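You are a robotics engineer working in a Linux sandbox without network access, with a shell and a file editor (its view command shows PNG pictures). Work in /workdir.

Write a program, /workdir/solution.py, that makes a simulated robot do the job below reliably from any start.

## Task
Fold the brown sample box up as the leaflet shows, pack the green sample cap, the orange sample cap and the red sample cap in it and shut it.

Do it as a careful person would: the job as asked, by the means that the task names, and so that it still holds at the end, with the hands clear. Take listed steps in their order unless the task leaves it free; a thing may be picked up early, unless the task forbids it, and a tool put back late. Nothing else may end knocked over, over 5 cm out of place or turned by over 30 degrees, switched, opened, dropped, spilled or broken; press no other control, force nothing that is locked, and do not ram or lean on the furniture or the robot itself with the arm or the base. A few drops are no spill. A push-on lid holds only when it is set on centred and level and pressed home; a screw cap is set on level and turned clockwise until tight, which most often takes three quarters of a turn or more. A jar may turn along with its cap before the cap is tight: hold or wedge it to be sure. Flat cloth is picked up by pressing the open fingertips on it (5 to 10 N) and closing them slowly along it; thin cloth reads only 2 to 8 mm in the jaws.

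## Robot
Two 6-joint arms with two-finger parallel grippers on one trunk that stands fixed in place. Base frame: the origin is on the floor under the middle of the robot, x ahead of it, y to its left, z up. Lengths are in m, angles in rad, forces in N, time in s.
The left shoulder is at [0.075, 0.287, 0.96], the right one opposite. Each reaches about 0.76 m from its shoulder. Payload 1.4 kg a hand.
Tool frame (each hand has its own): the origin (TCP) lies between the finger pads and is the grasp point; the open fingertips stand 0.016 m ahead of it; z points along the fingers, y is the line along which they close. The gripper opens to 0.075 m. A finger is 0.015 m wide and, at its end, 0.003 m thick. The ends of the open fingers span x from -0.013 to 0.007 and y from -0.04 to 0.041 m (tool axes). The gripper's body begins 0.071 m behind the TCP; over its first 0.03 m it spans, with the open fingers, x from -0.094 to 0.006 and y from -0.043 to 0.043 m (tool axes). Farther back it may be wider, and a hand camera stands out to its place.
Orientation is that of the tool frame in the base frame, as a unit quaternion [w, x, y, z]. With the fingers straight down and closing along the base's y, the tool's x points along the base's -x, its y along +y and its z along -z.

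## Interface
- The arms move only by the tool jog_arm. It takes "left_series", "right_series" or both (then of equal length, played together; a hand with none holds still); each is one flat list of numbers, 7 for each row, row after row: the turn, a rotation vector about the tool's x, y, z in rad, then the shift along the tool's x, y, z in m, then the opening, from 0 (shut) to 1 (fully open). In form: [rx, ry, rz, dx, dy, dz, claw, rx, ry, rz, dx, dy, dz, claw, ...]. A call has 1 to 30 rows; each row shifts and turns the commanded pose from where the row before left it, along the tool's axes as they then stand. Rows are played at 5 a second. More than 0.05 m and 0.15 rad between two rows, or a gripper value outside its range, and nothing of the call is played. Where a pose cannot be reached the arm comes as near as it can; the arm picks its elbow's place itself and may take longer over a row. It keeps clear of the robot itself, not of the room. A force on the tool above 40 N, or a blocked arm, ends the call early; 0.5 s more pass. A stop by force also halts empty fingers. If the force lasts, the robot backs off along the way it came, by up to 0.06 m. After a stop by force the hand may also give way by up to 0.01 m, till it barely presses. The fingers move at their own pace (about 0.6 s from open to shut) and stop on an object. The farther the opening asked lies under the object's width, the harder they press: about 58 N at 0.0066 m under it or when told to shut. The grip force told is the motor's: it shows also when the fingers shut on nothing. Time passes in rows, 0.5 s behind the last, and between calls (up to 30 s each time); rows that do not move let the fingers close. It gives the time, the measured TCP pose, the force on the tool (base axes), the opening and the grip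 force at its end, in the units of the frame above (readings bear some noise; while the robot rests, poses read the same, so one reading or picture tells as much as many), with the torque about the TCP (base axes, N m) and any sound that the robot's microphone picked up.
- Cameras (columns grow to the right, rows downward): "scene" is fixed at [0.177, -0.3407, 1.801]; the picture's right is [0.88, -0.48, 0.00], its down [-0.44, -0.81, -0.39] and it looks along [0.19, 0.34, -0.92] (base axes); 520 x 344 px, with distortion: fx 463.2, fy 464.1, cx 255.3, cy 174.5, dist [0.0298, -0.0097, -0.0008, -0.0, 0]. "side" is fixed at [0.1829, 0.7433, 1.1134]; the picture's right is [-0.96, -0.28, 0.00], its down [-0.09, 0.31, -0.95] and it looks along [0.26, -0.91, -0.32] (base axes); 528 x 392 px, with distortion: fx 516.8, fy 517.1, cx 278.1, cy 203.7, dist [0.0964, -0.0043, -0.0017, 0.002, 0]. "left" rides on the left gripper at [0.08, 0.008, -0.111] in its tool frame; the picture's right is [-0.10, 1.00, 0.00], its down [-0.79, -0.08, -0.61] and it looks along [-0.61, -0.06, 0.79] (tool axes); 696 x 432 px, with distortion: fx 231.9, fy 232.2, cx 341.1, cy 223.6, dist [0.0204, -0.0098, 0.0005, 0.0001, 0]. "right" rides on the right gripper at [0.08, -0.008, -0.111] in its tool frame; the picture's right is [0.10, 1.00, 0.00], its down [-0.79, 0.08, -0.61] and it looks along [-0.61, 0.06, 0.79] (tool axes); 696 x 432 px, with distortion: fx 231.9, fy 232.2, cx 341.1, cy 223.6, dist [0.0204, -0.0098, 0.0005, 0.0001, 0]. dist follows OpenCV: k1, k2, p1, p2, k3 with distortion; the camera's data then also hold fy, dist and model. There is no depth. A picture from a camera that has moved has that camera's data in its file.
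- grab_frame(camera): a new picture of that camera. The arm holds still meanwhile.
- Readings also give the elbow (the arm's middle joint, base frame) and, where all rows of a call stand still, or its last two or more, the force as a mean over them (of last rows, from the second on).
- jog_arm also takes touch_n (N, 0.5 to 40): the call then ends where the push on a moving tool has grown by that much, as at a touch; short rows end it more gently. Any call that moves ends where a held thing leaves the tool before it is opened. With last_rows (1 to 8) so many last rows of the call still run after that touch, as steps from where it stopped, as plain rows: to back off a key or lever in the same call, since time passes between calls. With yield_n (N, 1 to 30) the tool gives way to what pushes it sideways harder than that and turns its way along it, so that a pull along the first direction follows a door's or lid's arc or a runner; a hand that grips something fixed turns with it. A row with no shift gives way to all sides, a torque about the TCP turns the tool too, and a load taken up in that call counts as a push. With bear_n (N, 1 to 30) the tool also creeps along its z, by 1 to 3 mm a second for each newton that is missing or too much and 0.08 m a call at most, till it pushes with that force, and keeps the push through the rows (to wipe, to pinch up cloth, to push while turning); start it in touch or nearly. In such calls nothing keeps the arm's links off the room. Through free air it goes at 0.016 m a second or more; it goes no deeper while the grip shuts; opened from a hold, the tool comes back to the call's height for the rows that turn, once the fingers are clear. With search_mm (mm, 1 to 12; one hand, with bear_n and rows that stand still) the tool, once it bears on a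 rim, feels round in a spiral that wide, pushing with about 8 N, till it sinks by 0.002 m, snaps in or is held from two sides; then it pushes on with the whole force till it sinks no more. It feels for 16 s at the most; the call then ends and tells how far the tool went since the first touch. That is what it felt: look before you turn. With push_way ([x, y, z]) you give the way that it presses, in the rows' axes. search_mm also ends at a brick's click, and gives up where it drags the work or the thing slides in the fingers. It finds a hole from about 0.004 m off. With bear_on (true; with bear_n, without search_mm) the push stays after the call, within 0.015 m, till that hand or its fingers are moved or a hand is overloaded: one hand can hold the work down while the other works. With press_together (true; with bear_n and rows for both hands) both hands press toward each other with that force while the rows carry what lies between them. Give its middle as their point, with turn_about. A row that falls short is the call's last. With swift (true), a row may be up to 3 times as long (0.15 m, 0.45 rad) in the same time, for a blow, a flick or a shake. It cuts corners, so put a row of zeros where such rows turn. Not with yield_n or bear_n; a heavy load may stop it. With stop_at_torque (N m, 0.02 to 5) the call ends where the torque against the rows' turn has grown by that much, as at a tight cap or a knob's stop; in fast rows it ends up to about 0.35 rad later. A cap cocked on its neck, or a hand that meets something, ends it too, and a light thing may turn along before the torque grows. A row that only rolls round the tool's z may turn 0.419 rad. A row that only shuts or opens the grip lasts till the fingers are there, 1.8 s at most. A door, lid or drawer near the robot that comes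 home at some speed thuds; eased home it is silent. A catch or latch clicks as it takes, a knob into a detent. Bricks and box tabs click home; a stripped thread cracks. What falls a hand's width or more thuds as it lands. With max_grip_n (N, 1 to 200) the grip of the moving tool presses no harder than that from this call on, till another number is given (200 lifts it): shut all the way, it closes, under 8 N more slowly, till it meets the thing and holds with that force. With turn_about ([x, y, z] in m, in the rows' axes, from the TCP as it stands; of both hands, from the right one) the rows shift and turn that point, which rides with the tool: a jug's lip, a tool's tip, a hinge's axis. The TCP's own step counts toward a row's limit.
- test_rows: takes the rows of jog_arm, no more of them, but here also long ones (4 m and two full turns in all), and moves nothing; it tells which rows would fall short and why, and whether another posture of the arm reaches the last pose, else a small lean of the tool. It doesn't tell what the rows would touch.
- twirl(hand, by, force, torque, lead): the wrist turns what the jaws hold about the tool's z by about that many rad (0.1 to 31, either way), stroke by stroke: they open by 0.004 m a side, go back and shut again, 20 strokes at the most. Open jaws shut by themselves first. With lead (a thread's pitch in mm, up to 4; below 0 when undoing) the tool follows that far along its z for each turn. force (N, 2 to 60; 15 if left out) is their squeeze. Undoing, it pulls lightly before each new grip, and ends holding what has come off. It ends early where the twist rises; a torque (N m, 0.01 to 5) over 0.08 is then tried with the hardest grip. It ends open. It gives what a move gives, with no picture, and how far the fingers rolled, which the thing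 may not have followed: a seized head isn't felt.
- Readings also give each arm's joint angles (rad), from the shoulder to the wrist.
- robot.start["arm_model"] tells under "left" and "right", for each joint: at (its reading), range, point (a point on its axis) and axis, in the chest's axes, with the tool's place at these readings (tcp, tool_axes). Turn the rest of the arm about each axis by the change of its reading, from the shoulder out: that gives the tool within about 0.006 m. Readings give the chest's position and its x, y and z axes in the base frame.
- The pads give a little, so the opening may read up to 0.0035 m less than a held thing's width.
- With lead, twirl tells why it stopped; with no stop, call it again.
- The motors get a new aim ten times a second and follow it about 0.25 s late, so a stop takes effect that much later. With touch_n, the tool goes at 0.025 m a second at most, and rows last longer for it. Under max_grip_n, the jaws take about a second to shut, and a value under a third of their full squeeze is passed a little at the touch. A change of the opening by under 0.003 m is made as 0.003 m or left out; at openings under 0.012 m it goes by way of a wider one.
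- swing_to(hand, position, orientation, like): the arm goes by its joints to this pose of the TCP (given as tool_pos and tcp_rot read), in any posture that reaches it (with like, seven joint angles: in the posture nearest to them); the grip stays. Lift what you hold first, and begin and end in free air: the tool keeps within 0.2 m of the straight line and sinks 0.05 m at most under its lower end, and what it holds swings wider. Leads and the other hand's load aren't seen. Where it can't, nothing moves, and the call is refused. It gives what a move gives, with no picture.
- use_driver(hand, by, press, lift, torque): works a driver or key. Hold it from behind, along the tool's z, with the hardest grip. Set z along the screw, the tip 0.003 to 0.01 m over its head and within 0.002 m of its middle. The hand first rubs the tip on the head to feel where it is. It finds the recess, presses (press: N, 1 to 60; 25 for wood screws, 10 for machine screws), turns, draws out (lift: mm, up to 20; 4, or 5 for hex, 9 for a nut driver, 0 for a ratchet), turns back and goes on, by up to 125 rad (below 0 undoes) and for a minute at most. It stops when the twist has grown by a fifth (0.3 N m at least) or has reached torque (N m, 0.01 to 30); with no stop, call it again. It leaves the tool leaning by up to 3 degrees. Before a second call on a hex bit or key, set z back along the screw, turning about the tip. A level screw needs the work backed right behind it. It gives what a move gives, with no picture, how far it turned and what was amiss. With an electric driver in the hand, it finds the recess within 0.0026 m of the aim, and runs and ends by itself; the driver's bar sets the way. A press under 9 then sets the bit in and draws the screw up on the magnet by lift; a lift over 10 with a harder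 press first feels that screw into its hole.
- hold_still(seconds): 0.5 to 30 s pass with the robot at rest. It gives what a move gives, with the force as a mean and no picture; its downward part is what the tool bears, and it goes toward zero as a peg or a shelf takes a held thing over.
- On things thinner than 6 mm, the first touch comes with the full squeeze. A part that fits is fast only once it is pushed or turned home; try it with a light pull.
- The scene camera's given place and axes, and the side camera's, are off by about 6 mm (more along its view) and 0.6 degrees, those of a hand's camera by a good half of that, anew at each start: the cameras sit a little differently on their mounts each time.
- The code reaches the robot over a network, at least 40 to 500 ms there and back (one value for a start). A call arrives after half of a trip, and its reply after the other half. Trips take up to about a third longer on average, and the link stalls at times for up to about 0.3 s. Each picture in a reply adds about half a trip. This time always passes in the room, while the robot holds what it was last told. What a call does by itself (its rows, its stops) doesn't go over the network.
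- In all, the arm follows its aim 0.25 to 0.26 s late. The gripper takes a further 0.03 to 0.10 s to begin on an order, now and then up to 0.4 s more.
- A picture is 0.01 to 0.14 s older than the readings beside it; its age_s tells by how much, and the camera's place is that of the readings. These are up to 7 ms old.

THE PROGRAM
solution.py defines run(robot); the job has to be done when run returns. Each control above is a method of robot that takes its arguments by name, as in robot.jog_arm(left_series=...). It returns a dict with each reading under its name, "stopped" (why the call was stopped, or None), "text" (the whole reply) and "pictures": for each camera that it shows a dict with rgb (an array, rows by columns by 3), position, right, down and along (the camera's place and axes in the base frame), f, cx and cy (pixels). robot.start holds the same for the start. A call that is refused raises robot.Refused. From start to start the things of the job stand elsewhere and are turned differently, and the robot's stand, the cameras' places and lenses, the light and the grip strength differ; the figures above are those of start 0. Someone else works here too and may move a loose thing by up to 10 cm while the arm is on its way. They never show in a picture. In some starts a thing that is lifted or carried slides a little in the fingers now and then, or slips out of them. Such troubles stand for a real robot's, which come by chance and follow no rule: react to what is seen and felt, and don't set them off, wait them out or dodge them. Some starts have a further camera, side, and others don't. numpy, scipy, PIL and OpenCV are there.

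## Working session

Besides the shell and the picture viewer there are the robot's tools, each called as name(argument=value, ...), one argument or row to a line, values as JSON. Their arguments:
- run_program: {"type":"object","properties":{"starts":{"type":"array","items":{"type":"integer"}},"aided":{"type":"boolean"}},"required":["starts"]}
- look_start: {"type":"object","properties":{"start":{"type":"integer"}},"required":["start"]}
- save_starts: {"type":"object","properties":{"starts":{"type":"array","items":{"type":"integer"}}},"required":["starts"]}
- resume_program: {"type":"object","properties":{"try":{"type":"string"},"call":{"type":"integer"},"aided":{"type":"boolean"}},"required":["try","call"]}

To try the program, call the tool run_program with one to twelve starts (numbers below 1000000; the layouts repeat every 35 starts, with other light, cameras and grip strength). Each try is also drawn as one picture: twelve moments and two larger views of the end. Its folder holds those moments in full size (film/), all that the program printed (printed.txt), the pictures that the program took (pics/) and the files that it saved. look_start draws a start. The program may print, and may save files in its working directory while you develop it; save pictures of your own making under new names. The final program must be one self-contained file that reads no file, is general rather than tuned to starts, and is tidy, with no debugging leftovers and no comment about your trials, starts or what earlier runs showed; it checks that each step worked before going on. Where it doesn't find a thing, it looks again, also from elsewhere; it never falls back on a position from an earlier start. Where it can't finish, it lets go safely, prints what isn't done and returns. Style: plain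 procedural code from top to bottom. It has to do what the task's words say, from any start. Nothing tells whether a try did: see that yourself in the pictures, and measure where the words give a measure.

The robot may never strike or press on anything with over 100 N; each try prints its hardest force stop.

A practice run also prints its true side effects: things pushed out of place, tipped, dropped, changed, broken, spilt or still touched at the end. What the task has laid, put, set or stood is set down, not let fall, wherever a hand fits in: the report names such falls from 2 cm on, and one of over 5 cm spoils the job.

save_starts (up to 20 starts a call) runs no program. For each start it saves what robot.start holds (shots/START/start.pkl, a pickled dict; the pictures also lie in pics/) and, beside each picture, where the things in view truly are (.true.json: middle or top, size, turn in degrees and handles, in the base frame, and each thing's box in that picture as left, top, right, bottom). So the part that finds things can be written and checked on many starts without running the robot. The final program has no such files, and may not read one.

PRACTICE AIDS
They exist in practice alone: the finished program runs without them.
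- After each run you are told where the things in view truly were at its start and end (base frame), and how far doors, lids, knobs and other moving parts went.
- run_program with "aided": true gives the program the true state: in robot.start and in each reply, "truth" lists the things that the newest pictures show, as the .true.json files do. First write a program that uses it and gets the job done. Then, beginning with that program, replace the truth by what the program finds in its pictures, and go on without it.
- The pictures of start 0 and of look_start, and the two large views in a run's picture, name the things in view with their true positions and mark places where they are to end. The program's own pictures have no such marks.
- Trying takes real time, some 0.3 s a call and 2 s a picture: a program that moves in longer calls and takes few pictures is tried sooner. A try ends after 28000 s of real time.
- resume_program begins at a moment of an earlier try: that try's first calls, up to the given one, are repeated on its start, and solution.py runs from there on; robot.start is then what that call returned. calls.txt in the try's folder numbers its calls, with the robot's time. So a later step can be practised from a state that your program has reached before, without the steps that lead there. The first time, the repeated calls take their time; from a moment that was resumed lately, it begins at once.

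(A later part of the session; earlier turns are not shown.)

```bash
cd /workdir; cat src/b_sight.py src/c_setup.py
```

```text
# ---------------------------------------------------------------- box model

def rectangle(u0, u1, v0, v1):
    return [(u0, v0), (u1, v0), (u1, v1), (u0, v1)]


def blank_panels():
    """name -> (parent, a point on the crease, the way the panel points when flat, convex outlines), in mm."""
    panels = {
        "front": ("base", (-66.7, 0), (-1, 0), [rectangle(-107.7, -66.7, -101.5, 101.5)]),
        "top": ("front", (-107.7, 0), (-1, 0), [rectangle(-114.5, -107.7, -97, 97)]),
        "inner": ("top", (-114.5, 0), (-1, 0), [rectangle(-154.5, -114.5, -97, 97), rectangle(-157.5, -154, 40, 73),
                                                rectangle(-157.5, -154, -73, -40)]),
        "back": ("base", (66.6, 0), (1, 0), [rectangle(66.6, 107.5, -101.5, 101.5)]),
        "lid": ("back", (107.5, 0), (1, 0), [rectangle(107.5, 230.5, -97, 97)]),
        "flap": ("lid", (230.5, 0), (1, 0), [[(230.5, -91), (262.7, -80), (262.7, 80), (230.5, 91)]])}
    front_ear = np.array([(-63.2, 104.5), (-116.8, 104.5), (-116.8, 130.2), (-100, 141), (-63.2, 141)])
    back_ear = np.array([(63.2, 104.5), (110, 104.5), (110, 130.5), (92, 141), (63.2, 141)])
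    wing = np.array([(114, 97), (117, 107.5), (127, 118.5), (137, 124.5), (149, 129.5), (210.5, 129.5), (222, 97)])
    for name, s in SIDE.items():
        panels[name + " side"] = ("base", (0, s * 101.5), (0, s), [rectangle(-63.2, 63.2, s * 101.5, s * 142.5)])
        panels[name + " front ear"] = (name + " side", (-63.2, 0), (-1, 0), [front_ear * (1, s)])
        panels[name + " back ear"] = (name + " side", (63.2, 0), (1, 0), [back_ear * (1, s)])
        panels[name + " wing"] = ("lid", (0, s * 97), (0, s), [wing * (1, s)])
    return panels


def flat(points):
    return np.insert(np.asarray(points, float), 2, 0, axis=-1)


def edge_samples(outline):
    """Points every few millimetres along an outline, with the outward direction at each."""
    samples = []
    for a, b in zip(outline, np.roll(outline, -1, axis=0)):
        length = norm(b - a)
        out = np.cross(b - a, UP) / length
        out *= np.sign(out @ (a - outline.mean(0)))
        samples += [(a + (b - a) * s / length, out) for s in np.arange(length % 0.005 / 2 + 0.0025, length, 0.005)]
    return np.array(samples)


PANELS = blank_panels()
OUTLINES = [("base", flat(rectangle(-66.7, 66.6, -101.5, 101.5)) / 1000)]
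OUTLINES += [(name, flat(outline) / 1000) for name, panel in PANELS.items() for outline in panel[3]]
EDGES = [edge_samples(outline) for _, outline in OUTLINES]
HALF_CARD = 0.0015
POSE = ("x", "y", "yaw")


def panel_frames(box):
    """For each panel, the shift and turn that take its flat outline to the base frame."""
    frames = {"base": (np.array([box["x"], box["y"], TABLE + HALF_CARD]), about(UP, box["yaw"]))}
    for name, (parent, crease, out, _) in PANELS.items():
        place, turn = frames[parent]
        crease, fold = flat(crease) / 1000, about((out[1], -out[0], 0), box[name])
        frames[name] = place + turn @ (crease - fold @ crease), turn @ fold
    return frames


def solids(box):
    """The corners of each convex piece of card, in the base frame."""
    frames = panel_frames(box)
    return [frames[name][0] + np.vstack([outline + HALF_CARD * UP, outline - HALF_CARD * UP]) @ frames[name][1].T
            for name, outline in OUTLINES]


def edge_points(box):
    """For each edge sample: its place, the outward direction and the panel's normal, in the base frame."""
    frames = panel_frames(box)
    parts = []
    for (name, _), samples in zip(OUTLINES, EDGES):
        place, turn = frames[name]
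        parts.append([place + samples[:, 0] @ turn.T, samples[:, 1] @ turn.T, np.tile(turn[:, 2], (len(samples), 1))])
    return [np.vstack(column) for column in zip(*parts)]


def paint(shape, pieces):
    mask = np.zeros(shape, np.uint8)
    for piece in pieces:
        cv2.fillConvexPoly(mask, cv2.convexHull(np.int32(np.clip(piece, -4000, 4000) * 8)), 1, shift=3)
    return mask


def along(u, v, z):
    """A direction or force in the box's axes."""
    return about(UP, NOW.box["yaw"]) @ np.array([u, v, z], float)


def spot(u, v, z=0.0):
    """A place in the box's frame."""
    return np.array([NOW.box["x"], NOW.box["y"], TABLE]) + along(u, v, z) / 1000


def in_box(place):
    return about(UP, -NOW.box["yaw"]) @ (place - spot(0, 0)) * 1000


# ---------------------------------------------------------------- pictures

MOUNT = {"left": (np.array([0.0804, 0.0078, -0.111]), rot([-0.4963, -0.5477, 1.6016])),
         "right": (np.array([0.0804, -0.0079, -0.1104]), rot([-0.5335, -0.4838, 1.4154]))}
CELL = 0.004
GRID = np.stack(np.meshgrid(np.arange(0, 0.9, CELL), np.arange(-0.7, 0.7, CELL), indexing="ij"), axis=-1)
CARD_OVER_TABLE = 0.18  # how much warmer card is than the table, as the log of red over blue
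TABLE_TINT = np.array([0.08, 0, -0.15])


def mount(hand, error):
    """The camera's pose in the tool frame. The last six entries of error are its shift and turn."""
    return MOUNT[hand][0] + error[11:14], rot(error[14:17]) @ MOUNT[hand][1]


def camera_pose(hand, q, error):
    (place, turn), (offset, tilt) = true_pose(hand, q, error), mount(hand, error)
    return place + turn @ offset, turn @ tilt


def project(view, points, pose=None):
    place, turn = pose or view.pose
    seen = (points - place) @ turn
    x, y = np.moveaxis(seen[..., :2] / np.maximum(seen[..., 2:], 1e-3), -1, 0)
    k1, k2, p1, p2, k3 = view.dist
    r2 = np.minimum(x * x + y * y, 4)
    gain = 1 + r2 * (k1 + r2 * (k2 + r2 * k3))
    return np.stack([view.f * (x * gain + 2 * p1 * x * y + p2 * (r2 + 2 * x * x)) + view.cx,
                     view.fy * (y * gain + p1 * (r2 + 2 * y * y) + 2 * p2 * x * y) + view.cy], axis=-1)


def from_above(view, image, height=0.0):
    """An image as it falls on a level plane over the table, cell by cell of GRID."""
    pixels = np.float32(project(view, np.insert(GRID, 2, TABLE + height, axis=-1)))
    return cv2.remap(np.float32(image), pixels[..., 0], pixels[..., 1], cv2.INTER_LINEAR)


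def cell(points):
    """Places as (column, row) of GRID."""
    return ((points[..., :2] - GRID[0, 0]) / CELL)[..., ::-1]


def sample(image, pixels):
    return map_coordinates(image, [pixels[..., 1], pixels[..., 0]], order=1)


def classify(view):
    """Adds card (1 on card, -1 on the table, 0 on anything else) and the log colours as they differ from the table's."""
    logs = np.log(cv2.GaussianBlur(np.float32(view.rgb), (0, 0), 0.8) + 2)
    red, green, blue = np.moveaxis(logs, -1, 0)
    view.warmth = red - blue
    beige = (np.abs(green - (red + blue) / 2) < 0.12) & (red > np.log(30))
    near = (np.abs(GRID - (0.4, 0)) < (0.22, 0.4)).all(-1) & (from_above(view, beige) > 0.99)
    light, warmth = from_above(view, red)[near], from_above(view, view.warmth)[near]
    view.light = red - np.percentile(np.append(light, 0), 80)
    bright = from_above(view, view.light)[near] > -0.7
    counts = gaussian_filter1d(np.histogram(warmth[bright], 80, (0, 0.8))[0] + 1.0, 1.5)
    shift = round(CARD_OVER_TABLE * 100)
    table = (8 + np.argmax(counts[8:46] * counts[8 + shift:46 + shift]) + 0.5) / 100
    excess = view.warmth - table
    known = beige & (excess > -0.09) & (excess < 0.42) & ((view.light > -1) | (excess > CARD_OVER_TABLE))
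    view.card = np.float32(np.clip((excess - CARD_OVER_TABLE / 2) / 0.05, -1, 1) * known)
    bare = logs[(view.card < -0.9) & (view.light > -0.5)]
    view.colours = np.moveaxis(logs - (np.median(bare, axis=0) if len(bare) > 300 else TABLE_TINT), -1, 0)
    return view


def take_view(camera):
    """A new picture with the camera's true pose. A hand camera's given pose tells the joint readings for it."""
    view = SimpleNamespace(**NOW.robot.grab_frame(camera=camera)["pictures"][camera], camera=camera)
    axes = Rotation.from_matrix(np.array([view.right, view.down, view.along]).T).as_matrix()
    view.pose = np.array(view.position), axes
    if camera in HANDS:
        turn = axes @ MOUNT[camera][1].T
        view.q = less_play(camera, inverse(camera, view.position - turn @ MOUNT[camera][0], turn))
        view.pose = camera_pose(camera, view.q, ARM[camera].error)
    return classify(view)


# ---------------------------------------------------------------- finding the box

def silhouette(view, box, pose=None):
    return paint(view.card.shape, [project(view, solid, pose) for solid in solids(box)])


def search(views, box, turns, reach):
    """Slides the box's outline over the table in the given turns, and gives the best place in each, best first."""
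    maps = [from_above(view, view.card, 0.003) for view in views]
    middle = np.array([box["x"], box["y"]])
    half = 90
    found = []
    for turn in turns:
        score = 0
        for view, seen in zip(views, maps):
            eye = view.pose[0]
            shadows = [eye + (solid - eye) * (eye[2] - TABLE - 0.003) / np.maximum(eye[2] - solid[:, 2:], 0.02)
                       for solid in solids({**box, "yaw": box["yaw"] + turn})]
            mask = paint((2 * half + 1,) * 2, [cell(shadow) - cell(middle) + half for shadow in shadows])
            score = score + cv2.filter2D(seen, -1, 2.0 * mask - cv2.dilate(mask, np.ones((9, 9))),
                                         borderType=cv2.BORDER_CONSTANT)
        score[np.linalg.norm(GRID - middle, axis=-1) > reach] = -np.inf
        x, y = GRID.reshape(-1, 2)[score.argmax()]
        found.append((score.max(), {**box, "x": x, "y": y, "yaw": box["yaw"] + turn}))
    return [box for _, box in sorted(found, key=lambda pair: -pair[0])]


def match_edges(view, box, pose, reach):
    """Looks for the step from card to table within reach pixels of each edge on the box's silhouette."""
    places, outs, normals = edge_points(box)
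    middle = project(view, places, pose)
    across = (project(view, places + 0.001 * np.cross(outs, normals), pose) - middle)[:, ::-1] * (1, -1)
    across /= np.linalg.norm(across, axis=1, keepdims=True) + 1e-9
    across *= np.sign(((project(view, places + 0.001 * outs, pose) - middle) * across).sum(1))[:, None]
    faces = HALF_CARD * np.sign(((project(view, places + 0.001 * normals, pose) - middle) * across).sum(1))[:, None]
    pixels = project(view, places + faces * normals, pose)
    mask = np.float32(silhouette(view, box, pose))
    exposed = sum(sample(mask, pixels + across * far) for far in (2.5, 4.5, 7)) < 0.1
    exposed &= (np.abs(sample(view.card, pixels + across * 4)) > 0.3) & (np.abs(sample(view.card, pixels - across * 4)) > 0.3)
    offsets = np.arange(-reach - 5, reach + 5.1, 0.5)
    lines = pixels[:, None] + across[:, None] * offsets[:, None]
    means = uniform_filter1d(sample(view.card, lines), 7, axis=1)
    steps = means[:, :-12] - means[:, 12:]
    slopes = -gaussian_filter1d(sample(view.warmth, lines), 2, axis=1, order=1)[:, 6:-6] * (steps > 1.2)
    best = np.clip((slopes * (1 - 0.3 * np.abs(offsets[6:-6]) / reach)).argmax(1), 2, slopes.shape[1] - 3)
    window = best[:, None] + np.arange(-2, 3)
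    weights = np.maximum(np.take_along_axis(slopes, window, 1), 0) ** 2
    found = (weights * offsets[6:-6][window]).sum(1) / (weights.sum(1) + 1e-12)
    good = np.flatnonzero(exposed & (weights.min(1) > 0) & (np.abs(found) < reach))
    return SimpleNamespace(index=good, faces=faces[good], across=across[good], exposed=int(exposed.sum()),
                           pixels=pixels[good] + across[good] * found[good, None])


def fit(views, box, spread, slack, reaches):
    """Fits the box's entries named in spread, and each camera's pose within slack (m, rad), to the card's edges."""
    names = list(spread)
    scales = np.r_[list(spread.values()), np.tile(np.repeat(slack, 3), len(views))]

    def unpack(x):
        x = x * scales
        moved = {**box, **{name: box[name] + change for name, change in zip(names, x)}}
        shifts = x[len(names):].reshape(-1, 6)
        return moved, [(view.pose[0] + s[:3], rot(s[3:]) @ view.pose[1]) for view, s in zip(views, shifts)]

    def misses(x):
        moved, poses = unpack(x)
        places, _, normals = edge_points(moved)
        return np.concatenate([((project(view, places[m.index] + m.faces * normals[m.index], pose) - m.pixels)
                                * m.across).sum(1) for view, pose, m in zip(views, poses, matches)])

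    x = np.zeros(len(scales))
    for reach in reaches:
        moved, poses = unpack(x)
        matches = [match_edges(view, moved, pose, reach) for view, pose in zip(views, poses)]
        for _ in range(4):
            miss = misses(x)
            weight = 1 / np.sqrt(1 + (miss / max(0.7, reach / 5)) ** 2)
            slope = np.array([misses(x + 1e-4 * unit) - miss for unit in np.eye(len(x))]).T / 1e-4 * weight[:, None]
            certainty = slope.T @ slope + np.eye(len(x))
            x = x - np.linalg.solve(certainty, slope.T @ (miss * weight) + x)
    moved, poses = unpack(x)
    hits = int((np.abs(misses(x)) < 1.2).sum())
    return SimpleNamespace(box=moved, poses=poses, hits=hits, share=hits / max(1, sum(m.exposed for m in matches)),
                           doubt=np.linalg.inv(certainty) * np.outer(scales, scales))


def coverage(views, box):
    """How much more card than table the box's silhouettes cover, in pixels."""
    return sum(view.card[silhouette(view, box) > 0].sum() for view in views)


def scan(views, box, name, low, high):
    """The angle of one crease that covers best; the present one, where the pictures don't tell."""
    return max(np.arange(low, high + 1, 4.0), key=lambda a: coverage(views, {**box, name: a}) - 0.5 * abs(a - box[name]))


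# ---------------------------------------------------------------- calibration

# x, y toward the hand's own side, height, then yaw, pitch and roll toward the other side
CALIBRATION_POSES = ((0.36, 0.14, 0.20, 0, 8, 12), (0.36, 0.24, 0.13, 75, 15, 0), (0.38, 0.17, 0.09, 0, 12, 50),
                     (0.45, 0.08, 0.11, 10, 28, 0), (0.35, 0.05, 0.10, 10, 25, -35), (0.36, 0.02, 0.10, -55, 0, 12),
                     (0.29, 0.06, 0.10, 20, 0, 0))
ARM_DOUBT = np.repeat([0.04, 0.006, 0.014, 0.003, 0.006], [6, 3, 2, 3, 3])
FINGER_APEXES = np.array([(0.0065, -0.0395, 0.016), (0.0065, 0.0395, 0.016)])


def resting(hand):
    return to(np.array([0.27, 0.32 * SIDE[hand] - 0.02, 0.91]), facing(0))


def rest(*hands):
    away = [hand for hand in hands if norm(ARM[hand].aim["at"] - resting(hand)["at"]) > 0.02]
    if away:
        travel({hand: resting(hand) for hand in away})


def find_apexes(view):
    """Where the two open fingertips end in a hand camera's picture; not a number where the background is dark."""
    apexes = np.full((2, 2), np.nan)
    for k, (column, line) in enumerate(np.int32(project(view, FINGER_APEXES, MOUNT[view.camera]))):
        patch = np.float32(view.rgb[line - 16:line + 16, column - 20:column + 20, 0])
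        patch = cv2.resize(cv2.GaussianBlur(patch, (0, 0), 0.6), None, fx=4, fy=4, interpolation=cv2.INTER_CUBIC)
        dark, light = np.percentile(patch, 2), np.median(patch[:40])
        labels = cv2.connectedComponents(np.uint8(patch < (dark + light) / 2))[1]
        lines, columns = np.nonzero(labels == np.bincount(labels[-1], minlength=2)[1:].argmax() + 1)
        if light > 2 * dark and len(lines) and lines.min() > 8:
            apexes[k] = column - 20.375 + columns[lines < lines.min() + 4].mean() / 4, line - 16.5 + lines.min() / 4
    return apexes


def fit_arms(views, box):
    """Fits both arms' errors to the camera poses seen against the blank. Gives the worst view's misfit."""
    middle = np.array([box["x"], box["y"], TABLE])
    noise = np.diag(np.repeat([0.0005, 0.002], 3) ** 2)
    weights = [np.linalg.cholesky(np.linalg.inv(view.doubt + noise)).T for view in views]
    apexes = {view.camera: (view, np.ma.median(np.ma.masked_invalid(
        [other.apexes for other in views if other.camera == view.camera]), axis=0)) for view in views}
    scales = np.r_[ARM_DOUBT, ARM_DOUBT, 0.03, 0.03, 0.1]

    def misses(x):
        x = x * scales
        errors, shift, turn = dict(zip(HANDS, x[:34].reshape(2, 17))), flat(x[34:36]), rot(x[36] * UP)
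        parts = []
        for view, weight in zip(views, weights):
            place, axes = camera_pose(view.camera, view.q, errors[view.camera])
            seen_place, seen_axes = middle + shift + turn @ (view.seen[0] - middle), turn @ view.seen[1]
            parts.append(weight @ np.r_[place - seen_place, rotvec(axes @ seen_axes.T)])
        for hand, (view, pixels) in apexes.items():
            parts.append(np.ma.filled(project(view, FINGER_APEXES, mount(hand, errors[hand])) - pixels, 0).ravel() / 0.6)
        return np.concatenate(parts + [x / scales])

    result = least_squares(misses, np.zeros(len(scales)), loss="soft_l1", f_scale=2, ftol=1e-4)
    x = result.x * scales
    for hand, error in zip(HANDS, x[:34].reshape(2, 17)):
        ARM[hand].error = error
        aim_here(hand)
    for view in views:
        view.pose = camera_pose(view.camera, view.q, ARM[view.camera].error)
    NOW.box = {**box, "x": box["x"] + x[34], "y": box["y"] + x[35], "yaw": box["yaw"] + np.degrees(x[36])}
    return np.sqrt((result.fun[:6 * len(views)].reshape(-1, 6) ** 2).mean(1)).max()


def sight_blank(view, box):
    """Adds to a view the pose that its camera must have if the flat blank lies as box says."""
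    near = search([view], box, np.arange(-9, 10, 3), 0.08)[0]
    turn = about(UP, box["yaw"] - near["yaw"])
    place = flat([box["x"], box["y"]]) + turn @ (view.pose[0] - flat([near["x"], near["y"]]))
    result = fit([SimpleNamespace(**{**vars(view), "pose": (place, turn @ view.pose[1])})], box, {}, (0.015, 0.06),
                 (20, 14, 9, 6, 4, 3))
    view.seen, view.doubt, view.apexes = result.poses[0], result.doubt * 2, find_apexes(view)
    return result.hits > 60 and result.share > 0.75


def calibrate():
    """Finds the flat blank and looks at it from many postures with each hand."""
    for _ in range(3):
        travel({hand: dict(resting(hand), gap=75) for hand in HANDS}, hold=3)
        overview = [take_view(camera) for camera in ("scene", *HANDS)]
        blank = {"x": 0.4, "y": 0.0, "yaw": 0.0, **dict.fromkeys(PANELS, 0.0)}
        blank = search(overview, blank, np.arange(0, 360, 6), 0.35)[0]
        views = []
        for hand in HANDS:
            s = SIDE[hand]
            for x, y, height, yaw, pitch, roll in CALIBRATION_POSES:
                travel({hand: to(np.array([x, s * y, TABLE + height]), facing(-s * yaw, pitch, -s * roll))}, hold=4)
                settle(hand, tries=0)
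                view = take_view(hand)
                if sight_blank(view, blank):
                    views.append(view)
                    if len(views) == 1 or views[-2].camera != hand:
                        fit_arms(views, blank)
            travel({hand: to(np.array([0.3, s * 0.15, 0.9]), facing(0))})
            rest(hand)
        if all(sum(view.camera == hand for view in views) >= 5 for hand in HANDS) and fit_arms(views, blank) < 3:
            for view in overview[1:]:
                view.pose = camera_pose(view.camera, view.q, ARM[view.camera].error)
            return overview + views
    raise Trouble("the flat box wasn't seen well enough to calibrate the arms")


# ---------------------------------------------------------------- table and caps

CAPS = ("green", "orange", "red")
CAP_RADIUS, CAP_HEIGHT = 0.029, 0.026


def cap_colours(view):
    red, green, blue = view.colours
    fiery = (red - green > 0.28) & (red - blue > 0.5)
    yellowish = green - blue > 0.4 * (red - green)
    return {"green": (green - red > 0.35) & (green - blue > 0.22), "orange": fiery & yellowish, "red": fiery & ~yellowish}


def find_cap(views, colour):
    """The place of a cap in the nearest view that shows it whole, or None."""
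    found = []
    for view in views:
        mask = np.uint8(from_above(view, cap_colours(view)[colour], CAP_HEIGHT / 2) > 0.5)
        for contour in cv2.findContours(mask, cv2.RETR_EXTERNAL, cv2.CHAIN_APPROX_SIMPLE)[0]:
            moments = cv2.moments(cv2.convexHull(contour))
            if moments["m00"] < 80:
                continue
            place = GRID[0, 0] + CELL * np.array([moments["m01"], moments["m10"]]) / moments["m00"]
            sight = np.append(place, TABLE) - view.pose[0]
            radius = CAP_RADIUS - CELL / 2
            whole = np.pi * radius ** 2 + 2 * radius * CAP_HEIGHT * norm(sight[:2]) / -sight[2]
            misfit = abs(moments["m00"] * CELL ** 2 / whole - 1)
            if misfit < 0.25 and place[0] < 0.78 and abs(place[1]) < 0.58:
                looming = 0.004 * sight[:2] / max(norm(sight[:2]), 0.05)  # the rim is nearer the lens than the foot
                found.append((norm(sight) + 2 * misfit, *(place - looming)))
    return np.array(min(found)[1:]) if found else None


def distances(marked):
    """For each cell of GRID, how far it is to the nearest marked one."""
    return distance_transform_edt(marked == 0) * CELL if marked.any() else np.ones(marked.shape)


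def room(start, way):
    """How far the free table goes from a place in a direction."""
    steps = np.arange(0, 0.8, CELL)
    return steps[np.argmin(sample(np.float32(NOW.free), cell(np.array(start) + np.outer(steps, way))) > 0.5)]


def table_edges():
    """The x of the table's near edge, the x where the free table ends ahead, and the y of its right edge."""
    far = 0.4 + min(room((0.4, y), (1, 0)) for y in (-0.1, 0, 0.1))
    return 0.4 - room((0.4, 0), (-1, 0)), far, -room((0.4, 0), (0, -1))


def map_table(views):
    """Marks the cells that more views show as table or card than as floor, leaflet or anything else."""
    votes = 0
    for view in views:
        labels = cv2.connectedComponents(cv2.erode(np.uint8(view.card != 0), np.ones((3, 3))))[1]
        table = (labels > 0) & (np.bincount(labels.ravel())[labels] > 6000)
        grey = (view.light < -0.7) & (view.colours[1] - view.colours[0] < 0.23)
        caps = cv2.dilate(np.uint8(sum(cap_colours(view).values())), np.ones((9, 9))) > 0
        votes = votes + from_above(view, np.where(table, 1, np.where(grey | caps, 0, -1)))
    disc = cv2.getStructuringElement(cv2.MORPH_ELLIPSE, (19, 19))
    free = cv2.morphologyEx(np.uint8(votes > 0.5), cv2.MORPH_CLOSE, disc) & (votes > -1.5)
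    labels = cv2.connectedComponents(cv2.morphologyEx(free, cv2.MORPH_OPEN, disc))[1]
    NOW.free = binary_fill_holes(labels == np.bincount(labels[labels > 0]).argmax())
    near, _, right = table_edges()
    NOW.leaflets = distances(~NOW.free & (GRID[..., 0] > near + 0.08) & (GRID[..., 1] > right + 0.05))
```

```bash
cd /workdir; cat src/d_moves.py src/e_caps.py
```

```text
# ---------------------------------------------------------------- looking at the box

def box_top():
    return max(solid[:, 2].max() for solid in solids(NOW.box))


def measure(views, guesses, loose, turns, reach):
    """Places the box, scans the loose creases (name -> range) from each guess, and refines the best outcome."""
    outcomes = []
    for guess in guesses:
        box = search(views, {**NOW.box, **guess}, turns, reach)[0]
        box = fit(views, box, dict(x=0.01, y=0.01, yaw=3), (0.001, 0.004), (10, 6)).box
        for name in list(loose) * min(2, len(loose)):
            box[name] = scan(views, box, name, *loose[name])
        outcomes.append((coverage(views, box), box))
    spread = {"x": 0.01, "y": 0.01, "yaw": 3, **dict.fromkeys(PANELS, 0.6), **dict.fromkeys(loose, 6)}
    return fit(views, max(outcomes, key=lambda pair: pair[0])[1], spread, (0.0007, 0.003), (6, 4, 3))


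def survey(loose=None, guesses=({},)):
    """Brings NOW.box up to date from a view of each hand, and gives these. Looks again from higher up if it must."""
    for higher in (0, 0.04, 0.08):
        middle = spot(30, 0)
        x, y = np.clip(middle[0] - 0.05, 0.3, 0.38), np.clip(middle[1], -0.06, 0.06)
        z = max(TABLE + 0.13, box_top() + 0.05) + higher
        ways = {hand: to(np.array([x, y + s * 0.15, z]), facing(0, 8, -s * 8), 0) for hand, s in SIDE.items()}
        for hand in HANDS:
            rise(hand, z - 0.03)
        for hand in HANDS:
            if SIDE[hand] * (ARM[hand].aim["at"][1] - y) < -0.05:
                travel({hand: ways[hand]})
        travel(ways, hold=4, max_grip_n=FULL_GRIP)
        views = [take_view(hand) for hand in HANDS]
        for turns, reach in (((-15, -10, -5, 0, 5, 10, 15), 0.05), (np.arange(-180, 180, 6), 0.25)):
            result = measure(views, guesses, loose or {}, turns, reach)
            if result.hits > 70 and result.share > 0.7:
                NOW.box = result.box
                return views
    raise Trouble("the box can't be made out in the pictures")


# ---------------------------------------------------------------- simple moves

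def rise(hand, z):
    """Straight up to a height, or as far toward it as the arm reaches."""
    at, turn = ARM[hand].aim["at"], ARM[hand].aim["turn"]
    for height in np.arange(z, at[2] + 0.01, -0.015):
        if can_reach(hand, np.append(at[:2], height), turn):
            return go(hand, to(np.append(at[:2], height), push=np.zeros(3)), hold=0)


def come(hand, way, alone=True):
    """Brings a hand to a place over the work. Unless the other hand is holding the box, it makes room."""
    parting = {OTHER[hand]: resting(OTHER[hand])} if alone else {}
    travel({hand: way, **parting}, max_grip_n=FULL_GRIP)


def hover(hand, way, over=0.012, high=0.06, tries=2, alone=True, up=UP):
    """Comes down to just over a waypoint, and settles there."""
    come(hand, dict(way, at=way["at"] + high * up), alone)
    go(hand, to(way["at"] + over * up), step=0.015, hold=3)
    settle(hand, tries)


def press(hand, at, turn, force, alone=True):
    """Holds the card down with the closed fingertips."""
    hover(hand, to(at, turn, 0), high=0.075, tries=1, alone=alone)
    go(hand, to(at), to(push=-force * UP), step=0.005, push_step=2.5)


def lift_off(hand, height=0.075):
    go(hand, to(push=np.zeros(3)), to(ARM[hand].aim["at"] + height * UP), push_step=7, hold=0)


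def check_card(hand):
    if not 0.9 < gap(hand) < 6:
        raise Trouble(f"the {hand} hand isn't holding the card")


def take(hand, at, turn, opening=30, high=0.06, alone=True):
    """Grips standing card by its faces."""
    hover(hand, to(at, turn, opening), 0.03, high, 1, alone, -turn[:, 2])
    go(hand, to(at), step=0.012, hold=2)
    go(hand, to(gap=0), hold=2, max_grip_n=40)
    check_card(hand)


def leave(hand, opening=30, back=0.05):
    aim = ARM[hand].aim
    go(hand, to(gap=opening), to(), to(aim["at"] - back * aim["turn"][:, 2]), hold=0, max_grip_n=FULL_GRIP)


def leaning(yaw, to_u=0.0, to_v=0.0):
    """Tool axes in the box's frame: looking toward yaw, with the fingers tipped toward u and v."""
    return rot(along(np.radians(to_v), -np.radians(to_u), 0)) @ facing(NOW.box["yaw"] + yaw)


def astride(out, pitch, roll):
    """Tool axes with the jaws across a crease whose panel points to out. The tool looks along the crease, away from
    the robot; pitch tips the fingers that way, and roll outward."""
    axis = along(out[1], -out[0], 0)
    return about(axis, roll) @ facing(np.degrees(np.arctan(axis[1] / axis[0])), pitch)


def finger(out, outer, opening, x):
    """The tip of the finger on the outer (1) or inner (-1) side of a crease, when the jaws stand astride it."""
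    return fingertip(x, outer * np.sign(astride(out, 0, 0)[:, 1] @ along(*out, 0)) * opening / 2)


def first_reachable(hand, options, poses):
    """The first option for which the hand reaches all of poses(option) with room to spare, else the roomiest."""
    rooms = []
    for option in options:
        rooms.append(min(clearance(hand, *pose) for pose in poses(option)))
        if rooms[-1] > 0.018:
            break
    if max(rooms) < -0.005:
        raise Trouble(f"the box lies out of the {hand} hand's reach")
    return options[np.argmax(rooms)]


def back_off():
    """Sets a held cap down, lets go and draws both hands out of the work."""
    for hand in HANDS:
        aim_here(hand)
        aim = ARM[hand].aim
        if aim["at"][2] > TABLE + 0.12 and gap(hand) < 0.9:
            continue
        if gap(hand) > 45 and aim["gap"] == 0:
            with suppress(Trouble):
                go(hand, to(np.append(aim["at"][:2], max(TABLE + 0.011, aim["at"][2] - 0.06))), step=0.008)
        with suppress(Trouble):
            go(hand, to(gap=min(75, gap(hand) + 20)), max_grip_n=FULL_GRIP)
        with suppress(Trouble):
            leave(hand, ARM[hand].aim["gap"], 0.04)
        with suppress(Trouble):
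            rise(hand, TABLE + 0.13)


def achieve(what, done, act, tries, loose=None, guesses=({},)):
    """Acts and looks until the box shows what is wanted."""
    for _ in range(tries):
        if done():
            return
        try:
            act()
        except (Trouble, NOW.robot.Refused) as trouble:
            print(f"{what}: {trouble}")
            back_off()
        survey(loose, guesses)
    if not done():
        raise Trouble(f"couldn't {what}")


# ---------------------------------------------------------------- shifting the box

def lies_at(x, y, yaw, near=0.014, degrees=5):
    return np.hypot(NOW.box["x"] - x, NOW.box["y"] - y) < near and abs(wrap(NOW.box["yaw"] - yaw)) < degrees


# Small panels, in the box's frame: a fingertip on one of them takes the blank along in any direction
DRAG_POINTS = [(u, s * v) for s in (1, -1) for u, v in ((-88, 121), (0, 122), (85, 121), (180, 111))] + [(246, 0), (-134, 0)]


def drag_stroke(goal, pivot):
    """Slides the flat blank under two fingertips: to the pivot, then round it, then to the goal."""
    middle, twist = spot(50, 0, 3), wrap(goal[2] - NOW.box["yaw"])
    end = np.append(goal[:2], middle[2]) + about(UP, goal[2]) @ (0.05, 0, 0)
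    if abs(twist) > 30:
        end = np.append(pivot, middle[2])
        twist = 0 if norm(end - middle) > 0.045 else np.clip(twist, -70, 70)

    def track(u, v, share):
        return np.array([middle + (end - middle) * part + about(UP, twist * part) @ (spot(u, v, 3) - middle)
                         for part in np.linspace(0, 1.1 * share, 9)])

    def turn(hand, at):
        return facing(-SIDE[hand] * 15, np.interp(at[0], (0.22, 0.36, 0.42, 0.56), (-18, -5, 8, 30)), -SIDE[hand] * 14)

    def pulls(hand, places):
        ways = [(b, (b - a) / max(norm(b - a), 1e-4)) for a, b in zip(places, places[1:])]
        return [to(at + 0.003 * way, turn(hand, at), push=4 * way - 9 * UP) for at, way in ways]

    options = []
    for share in (1, 0.7, 0.4):
        tracks = [track(u, v, share) for u, v in DRAG_POINTS]
        tracks = [places for places in tracks if places[:, 0].min() > max(0.24, table_edges()[0] + 0.025)]
        options += [(np.abs(left[:, :2] - (0.38, 0.15)).mean() + np.abs(right[:, :2] - (0.38, -0.15)).mean() - share,
                     share, {"left": left, "right": right})
                    for left in tracks for right in tracks if (left - right)[:, 1].min() > 0.15]
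    for _, share, tips in sorted(options, key=lambda option: option[0]):
        if all(can_reach(hand, at + lift * UP, turn(hand, at)) for hand in HANDS for at in tips[hand] for lift in (0, 0.05)):
            break
    else:
        raise Trouble("the blank lies out of reach")
    travel({hand: to(tips[hand][0] + 0.04 * UP, turn(hand, tips[hand][0]), 0) for hand in HANDS})
    move({hand: [to(tips[hand][0] + 0.01 * UP)] for hand in HANDS}, step=0.015, hold=2)
    move({hand: [to(tips[hand][0]), to(push=-9 * UP)] for hand in HANDS}, step=0.005, push_step=3)
    move({hand: pulls(hand, tips[hand]) for hand in HANDS}, step=0.015)
    move({hand: [to(where(hand)[0], push=np.zeros(3)), to(where(hand)[0] + 0.05 * UP)] for hand in HANDS}, hold=0)
    x, y = (middle + (end - middle) * share - about(UP, twist * share) @ along(0.05, 0, 0))[:2]
    NOW.box.update(x=x, y=y, yaw=NOW.box["yaw"] + twist * share)


def carry_stroke(goal):
    """Slides the box toward the goal by one of its standing sides, as far as one grip allows."""
    start = np.array([NOW.box[key] for key in POSE])
    change = np.array([goal[0] - start[0], goal[1] - start[1], wrap(goal[2] - start[2])])

    def pose(share, side, heading, pitch):
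        x, y, yaw = start + change * share
        return np.array([x, y, TABLE + 0.022]) + about(UP, yaw) @ (0, side * 0.102, 0), facing(yaw + heading, pitch)

    sides = [s for name, s in SIDE.items() if abs(NOW.box[name + " side"] - 90) < 15]
    manners = [(0, 0), (0, 12), (180, 0)] + [(180, 12)] * int(NOW.box["back"] < 20)
    options = [(-10 * share + pitch / 20 - 3 * SIDE[hand] * pose(share / 2, s, 0, 0)[0][1], hand, share, s, heading, pitch)
               for hand in HANDS for s in sides for heading, pitch in manners for share in (1, 0.6, 0.3)]
    for _, hand, share, *grip in sorted(options):
        path = [pose(part, *grip) for part in np.linspace(0, share, 9)]
        if all(can_reach(hand, at + lift * UP, turn) for at, turn in path for lift in (0, 0.06)):
            take(hand, *path[0])
            go(hand, *[to(at + 0.002 * UP, turn) for at, turn in path[1:]], hold=2)
            NOW.box.update(zip(POSE, start + change * share))
            leave(hand)
            return
    raise Trouble("no side of the box can be gripped")


def bring(goal):
    achieve("bring the box into place", lambda: lies_at(*goal), lambda: carry_stroke(goal), 7)


# ---------------------------------------------------------------- creasing

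KEPT = 0.585  # the share of a fold that stays when the card is let go


def pinch(hand, crease, out, length, roll, grip):
    """Starts a flat crease: one finger holds the card down behind it, the other catches the edge and rolls it up."""
    at = spot(*(np.array(crease) - (66 - length) * np.array(out)), 3)
    pitch = first_reachable(hand, range(0, 18, 2), lambda p: [(at, astride(out, p, 32), finger(out, -1, 50, 1))])
    x = 1 if pitch < 8 else 5
    hover(hand, to(at, astride(out, pitch, roll), 72, point=finger(out, -1, 75, x)))
    go(hand, to(at), to(push=-16 * UP), step=0.005, push_step=3)
    go(hand, to(gap=40, point=finger(out, -1, 66, x)), hold=2, max_grip_n=grip)
    go(hand, to(turn=astride(out, pitch, 32), point=finger(out, -1, 50, x)), turn_step=0.09, hold=0)
    go(hand, to(gap=75, point=finger(out, -1, 75, x)), to(push=np.zeros(3)), to(at + 0.01 * UP),
       to(at + 0.05 * UP, astride(out, pitch, 5)), push_step=10, hold=0, max_grip_n=FULL_GRIP)


def lying_low(crease, out, far, pitch):
    """The place, axes and point of a hand whose lower fingertip skims the table, far from a crease."""
    return spot(*(np.array(crease) + far * np.array(out)), 4.5), astride(out, pitch, -62), finger(out, 1, 30, 5)


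def fork(hand, crease, out, length, depth, pitch, alone=True):
    """Slides one finger under a raised panel, to depth from its crease, and closes the other on it."""
    at, turn, point = lying_low(crease, out, length + 8, pitch)
    hover(hand, to(at, turn, 30, point=point), over=0.0025, high=0.055, alone=alone)
    go(hand, *[to(lying_low(crease, out, far, pitch)[0]) for far in (length + 2, depth)], step=0.006, hold=2)
    go(hand, to(point=finger(out, 1, 16, 5)), to(gap=0, point=finger(out, 1, -8, 5)), hold=2, max_grip_n=50)
    use(hand, fingertip(5))
    check_card(hand)


def fold(hand, crease, out, length, top, slide):
    """Folds a panel over to top degrees and eases it back. The box slides along to keep the arm in reach."""
    def pose(angle, pitch, slid):
        far = 19 * cos(angle) + slid
        return spot(*(np.array(crease) + far * np.array(out)), 3 + 19 * sin(angle)), astride(out, pitch, angle - 90)

    def over(pitch):
        return [pose(angle, pitch, slide * (angle - 28) / (top - 28)) for angle in np.linspace(38, top, 8)]

    pitch = first_reachable(hand, range(8, 36, 2), lambda p: over(p) + [lying_low(crease, out, length + 8, p)])
    fork(hand, crease, out, length, 21, pitch)
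    go(hand, *[to(*step) for step in over(pitch)], hold=2)
    wait(8)
    go(hand, *[to(*pose(top * (KEPT + (1 - KEPT) * share), pitch, slide * share)) for share in np.linspace(1, 0, 5)])
    leave(hand)


def start_crease(hand, names, crease, out, length, elsewhere):
    """Pinches, each time a little differently, until the panel's edge stands high enough for a finger."""
    manners = zip(cycle((0, 0, 1, 0.5, -0.5)), cycle((-4.2, -4.2, -5.7, -3.2)), cycle((10, 10, 13)))

    def act():
        shift, roll, grip = next(manners)
        pinch(hand, np.array(crease) + shift * np.array(elsewhere), out, length, roll, grip)

    achieve("lift the " + names[0], lambda: length * sin(sum(NOW.box[name] for name in names)) > 9.5, act, 16,
            dict.fromkeys(names[:1], (0, 44)))


def stand_up(hand, name, crease, out, length, top=152, slide=0):
    """Folds a panel to top degrees, so that it springs back to where it is wanted."""
    def act():
        start_crease(hand, [name], crease, out, length, 20 * np.abs(out[::-1]))
        fold(hand, crease, out, length, top, slide)
        NOW.box[name] = top * KEPT

    ears = {child: (-30, 20) for child, panel in PANELS.items() if panel[0] == name}
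    achieve("fold the " + name, lambda: NOW.box[name] > top * KEPT - 12, act, 3, {name: (0, 110), **ears})

# ---------------------------------------------------------------- handling the caps

# x, y, z in the tool frame and radius: the open fingertips, the gripper's body, the wrist and the camera
HAND_BALLS = np.array([(-5, -39, 6, 8), (-5, 39, 6, 8), (-70, -25, -90, 24), (-70, 25, -90, 24), (-15, -25, -90, 24),
                       (-15, 25, -90, 24), (-44, 0, -166, 42), (88, 0, -111, 34)]) / 1000
GRIP_HEIGHT = TABLE + 0.009


def footprint(pieces):
    return paint(GRID.shape[:2], [cell(piece) for piece in pieces])


def obstacles(colour):
    """What stands around a cap, as name -> (top, distance map)."""
    x, y = np.moveaxis(GRID, -1, 0)
    tops = [(solid[:, 2].max() - TABLE, solid) for solid in solids(NOW.box)]
    caps = [np.linalg.norm(GRID - place, axis=-1) - CAP_RADIUS for other, place in NOW.caps.items() if other != colour]
    return {"leaflets": (LEAFLET_TOP, NOW.leaflets),
            "trunk": (TRUNK[2], distances((x < TRUNK[0]) & (np.abs(y) < TRUNK[1]))),
            "walls": (TABLE + 0.046, distances(footprint([solid for top, solid in tops if top > 0.012]))),
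            "lid": (box_top(), distances(footprint([solid for top, solid in tops if top > 0.055]))),
            "caps": (TABLE + CAP_HEIGHT, np.min(caps + [np.ones(x.shape)], axis=0))}


def crowding(around, path):
    """A cost that grows as the hand, along a path, comes within 2 cm of what stands around."""
    balls = np.array([at + (HAND_BALLS[:, :3] - fingertip()) @ turn.T for at, turn in path])
    gaps = [np.maximum(sample(far, cell(balls)), balls[..., 2] - top) - HAND_BALLS[:, 3] for top, far in around.values()]
    return (np.maximum(0, 1 - np.array(gaps) / 0.02) ** 2).sum()


def plan_carry(colour, goal, end_yaw, tried):
    """The hand and the path that carry a cap low and level to its goal with the most room, or None. Grips at the
    yaws in tried are avoided."""
    start, around = NOW.caps[colour], obstacles(colour)
    elbowed = np.array([min(start[0], goal[0]), max(tuple(start), tuple(goal))[1]])
    options = []
    for detour, corner in enumerate(((start + goal) / 2, elbowed)):
        track = np.vstack([np.linspace(start, corner, 9), np.linspace(corner, goal, 9)[1:]])
        lifts = np.interp(sample(around["walls"][1], cell(track)), (0.055, 0.085), (0.054, 0.034))
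        places = np.column_stack([np.vstack([start, track, goal]), GRIP_HEIGHT + np.r_[0, lifts, 0.002]])
        for pitch, yaw in product((-15, 0, 10, 20, 30), range(-90, 91, 15)):
            for last in {yaw, -60, 60} if end_yaw is None else {end_yaw}:
                yaws = np.interp(range(len(places)), (3, 15), (yaw, last))
                path = [(at, facing(heading, pitch)) for at, heading in zip(places, yaws)]
                likeness = sum(max(0, 1 - abs(yaw - other) / 40) for other in tried)
                effort = 0.1 * detour + max(pitch, -3 * pitch) / 100 + (abs(yaw) + abs(last - yaw)) / 1000
                options.append((crowding(around, path) + likeness + effort, yaw, path))
    for _, yaw, path in sorted(options, key=lambda option: option[0]):
        for hand in HANDS[::1 if start[1] + goal[1] > 0 else -1]:
            hovers = [(at + 0.08 * UP, turn) for at, turn in (path[0], path[-1])]
            if all(can_reach(hand, at, turn, 75) for at, turn in hovers + path):
                tried.append(yaw)
                return hand, path
    return None


def locate(colour):
    """Looks for a cap from several places over the table."""
    for x, y in ((0.29, 0.29), (0.36, 0.12), (0.22, 0.42)):
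        for hand in HANDS:
            rise(hand, box_top() + 0.04)
        z = max(TABLE + 0.17, box_top() + 0.05)
        travel({hand: to(np.array([x, y * SIDE[hand], z]), facing(0), 75) for hand in HANDS}, hold=3)
        place = find_cap([take_view(camera) for camera in ("scene", *HANDS)], colour)
        if place is not None:
            NOW.caps[colour] = place
            return
    raise Trouble(f"the {colour} cap isn't to be seen")


def check_cap(hand):
    if not 50 < gap(hand) < 58.2:
        raise Trouble(f"the {hand} hand isn't holding the cap, or holds card with it")


def carry_cap(colour, hand, path):
    at, turn = path[0]
    come(hand, to(at + 0.08 * UP, turn, 75))
    go(hand, to(at + 0.07 * UP), hold=4)
    seen = find_cap([take_view(hand)], colour)
    if seen is None or norm(seen - at[:2]) > 0.025:
        raise Trouble("it isn't where it was")
    at = np.append(seen, at[2])
    go(hand, to(at + 0.026 * UP), step=0.015, hold=2)
    settle(hand, tries=1)
    go(hand, to(at), step=0.008, hold=2)
    if where(hand)[0][2] > at[2] + 0.006:
        raise Trouble("the fingers don't get down beside it")
    go(hand, to(gap=0), hold=3, max_grip_n=15)
    check_cap(hand)
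    go(hand, to(np.append(seen, path[1][0][2])), *[to(*step) for step in path[2:-1]], hold=2)
    check_cap(hand)
    settle(hand, tries=1)
    go(hand, to(path[-1][0]), step=0.008, hold=2)
    check_cap(hand)
    if where(hand)[0][2] > GRIP_HEIGHT + 0.009:
        raise Trouble("it doesn't get down to its place")
    NOW.caps[colour] = where(hand)[0][:2]
    go(hand, to(gap=66), to(), to(path[-1][0] + 0.04 * UP), to(path[-1][0] + 0.08 * UP), hold=0, max_grip_n=FULL_GRIP)


def reach_map(*hands):
    """The distance of each cell from the nearest shoulder of these hands."""
    return np.min([np.linalg.norm(GRID - shoulder(hand)[:2], axis=-1) for hand in hands], axis=0)


def best_place(colour, worth):
    """The cell of most worth among those where a cap stands safely and can be taken up again."""
    around, reach = obstacles(colour), reach_map(*HANDS)
    fits = ((distances(~NOW.free) > 0.045) & (around["caps"][1] > 0.055) & (around["walls"][1] > 0.05)
            & (reach > 0.21) & (reach < 0.56) & (around["trunk"][1] > 0.11))
    worth = worth + 0.2 * np.minimum(around["leaflets"][1], 0.13)
    return GRID.reshape(-1, 2)[np.where(fits, worth, -np.inf).argmax()]


def move_cap(colour, goal, end_yaw=None):
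    """Sets a cap down at a goal, by way of a handier place if no one grip serves. Finds it anew after any trouble."""
    tried = []
    for _ in range(8):
        try:
            plan = plan_carry(colour, goal, end_yaw, tried)
            if plan:
                return carry_cap(colour, *plan)
            halfway = (NOW.caps[colour] + goal) / 2
            handy = best_place(colour, -np.linalg.norm(GRID - halfway, axis=-1) - 3 * np.abs(reach_map(*HANDS) - 0.34))
            plan = plan_carry(colour, handy, None, tried)
            if not plan:
                raise Trouble("it is out of reach")
            carry_cap(colour, *plan)
            tried = []
        except (Trouble, NOW.robot.Refused) as trouble:
            print(f"{colour} cap: {trouble}")
            back_off()
            locate(colour)
    raise Trouble(f"couldn't move the {colour} cap")


def working_area(route, box):
    """The distance of each cell from where the box, and the hands lying low beside it, will pass."""
    pieces = []
    poses = [[NOW.box[key] for key in POSE]] + [NOW.places[name] for name in route]
    for a, b in zip(poses, poses[1:]):
        for share in np.linspace(0, 1, 12):
            pose = np.add(a, share * np.array([b[0] - a[0], b[1] - a[1], wrap(b[2] - a[2])]))
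            pieces += [solid[solid[:, 2] < TABLE + 0.05] for solid in solids({**box, **dict(zip(POSE, pose))})]
    for name, (x, y, yaw) in zip(route, poses[1:]):
        pieces += [flat([x, y]) + flat(zone) / 1000 @ about(UP, yaw).T for zone in LOW_ZONES.get(name, [])]
    return distances(footprint([piece for piece in pieces if len(piece)]))


def clear_way(route, **folds):
    """Parks the caps away from where the box, with the given folds, will be worked on."""
    leeway = np.minimum(working_area(route, {**NOW.box, **folds}), 0.07)
    for colour in CAPS * 2:
        place = NOW.caps[colour]
        effort = 0.02 * np.linalg.norm(GRID - place, axis=-1) + 0.1 * np.maximum(reach_map(*HANDS), 0.42)
        goal = best_place(colour, leeway - effort - (GRID[..., 1] * place[1] < 0))
        present, better = sample(leeway, cell(np.array([place, goal])))
        if present < min(0.045, better - 0.012):
            move_cap(colour, goal)
```

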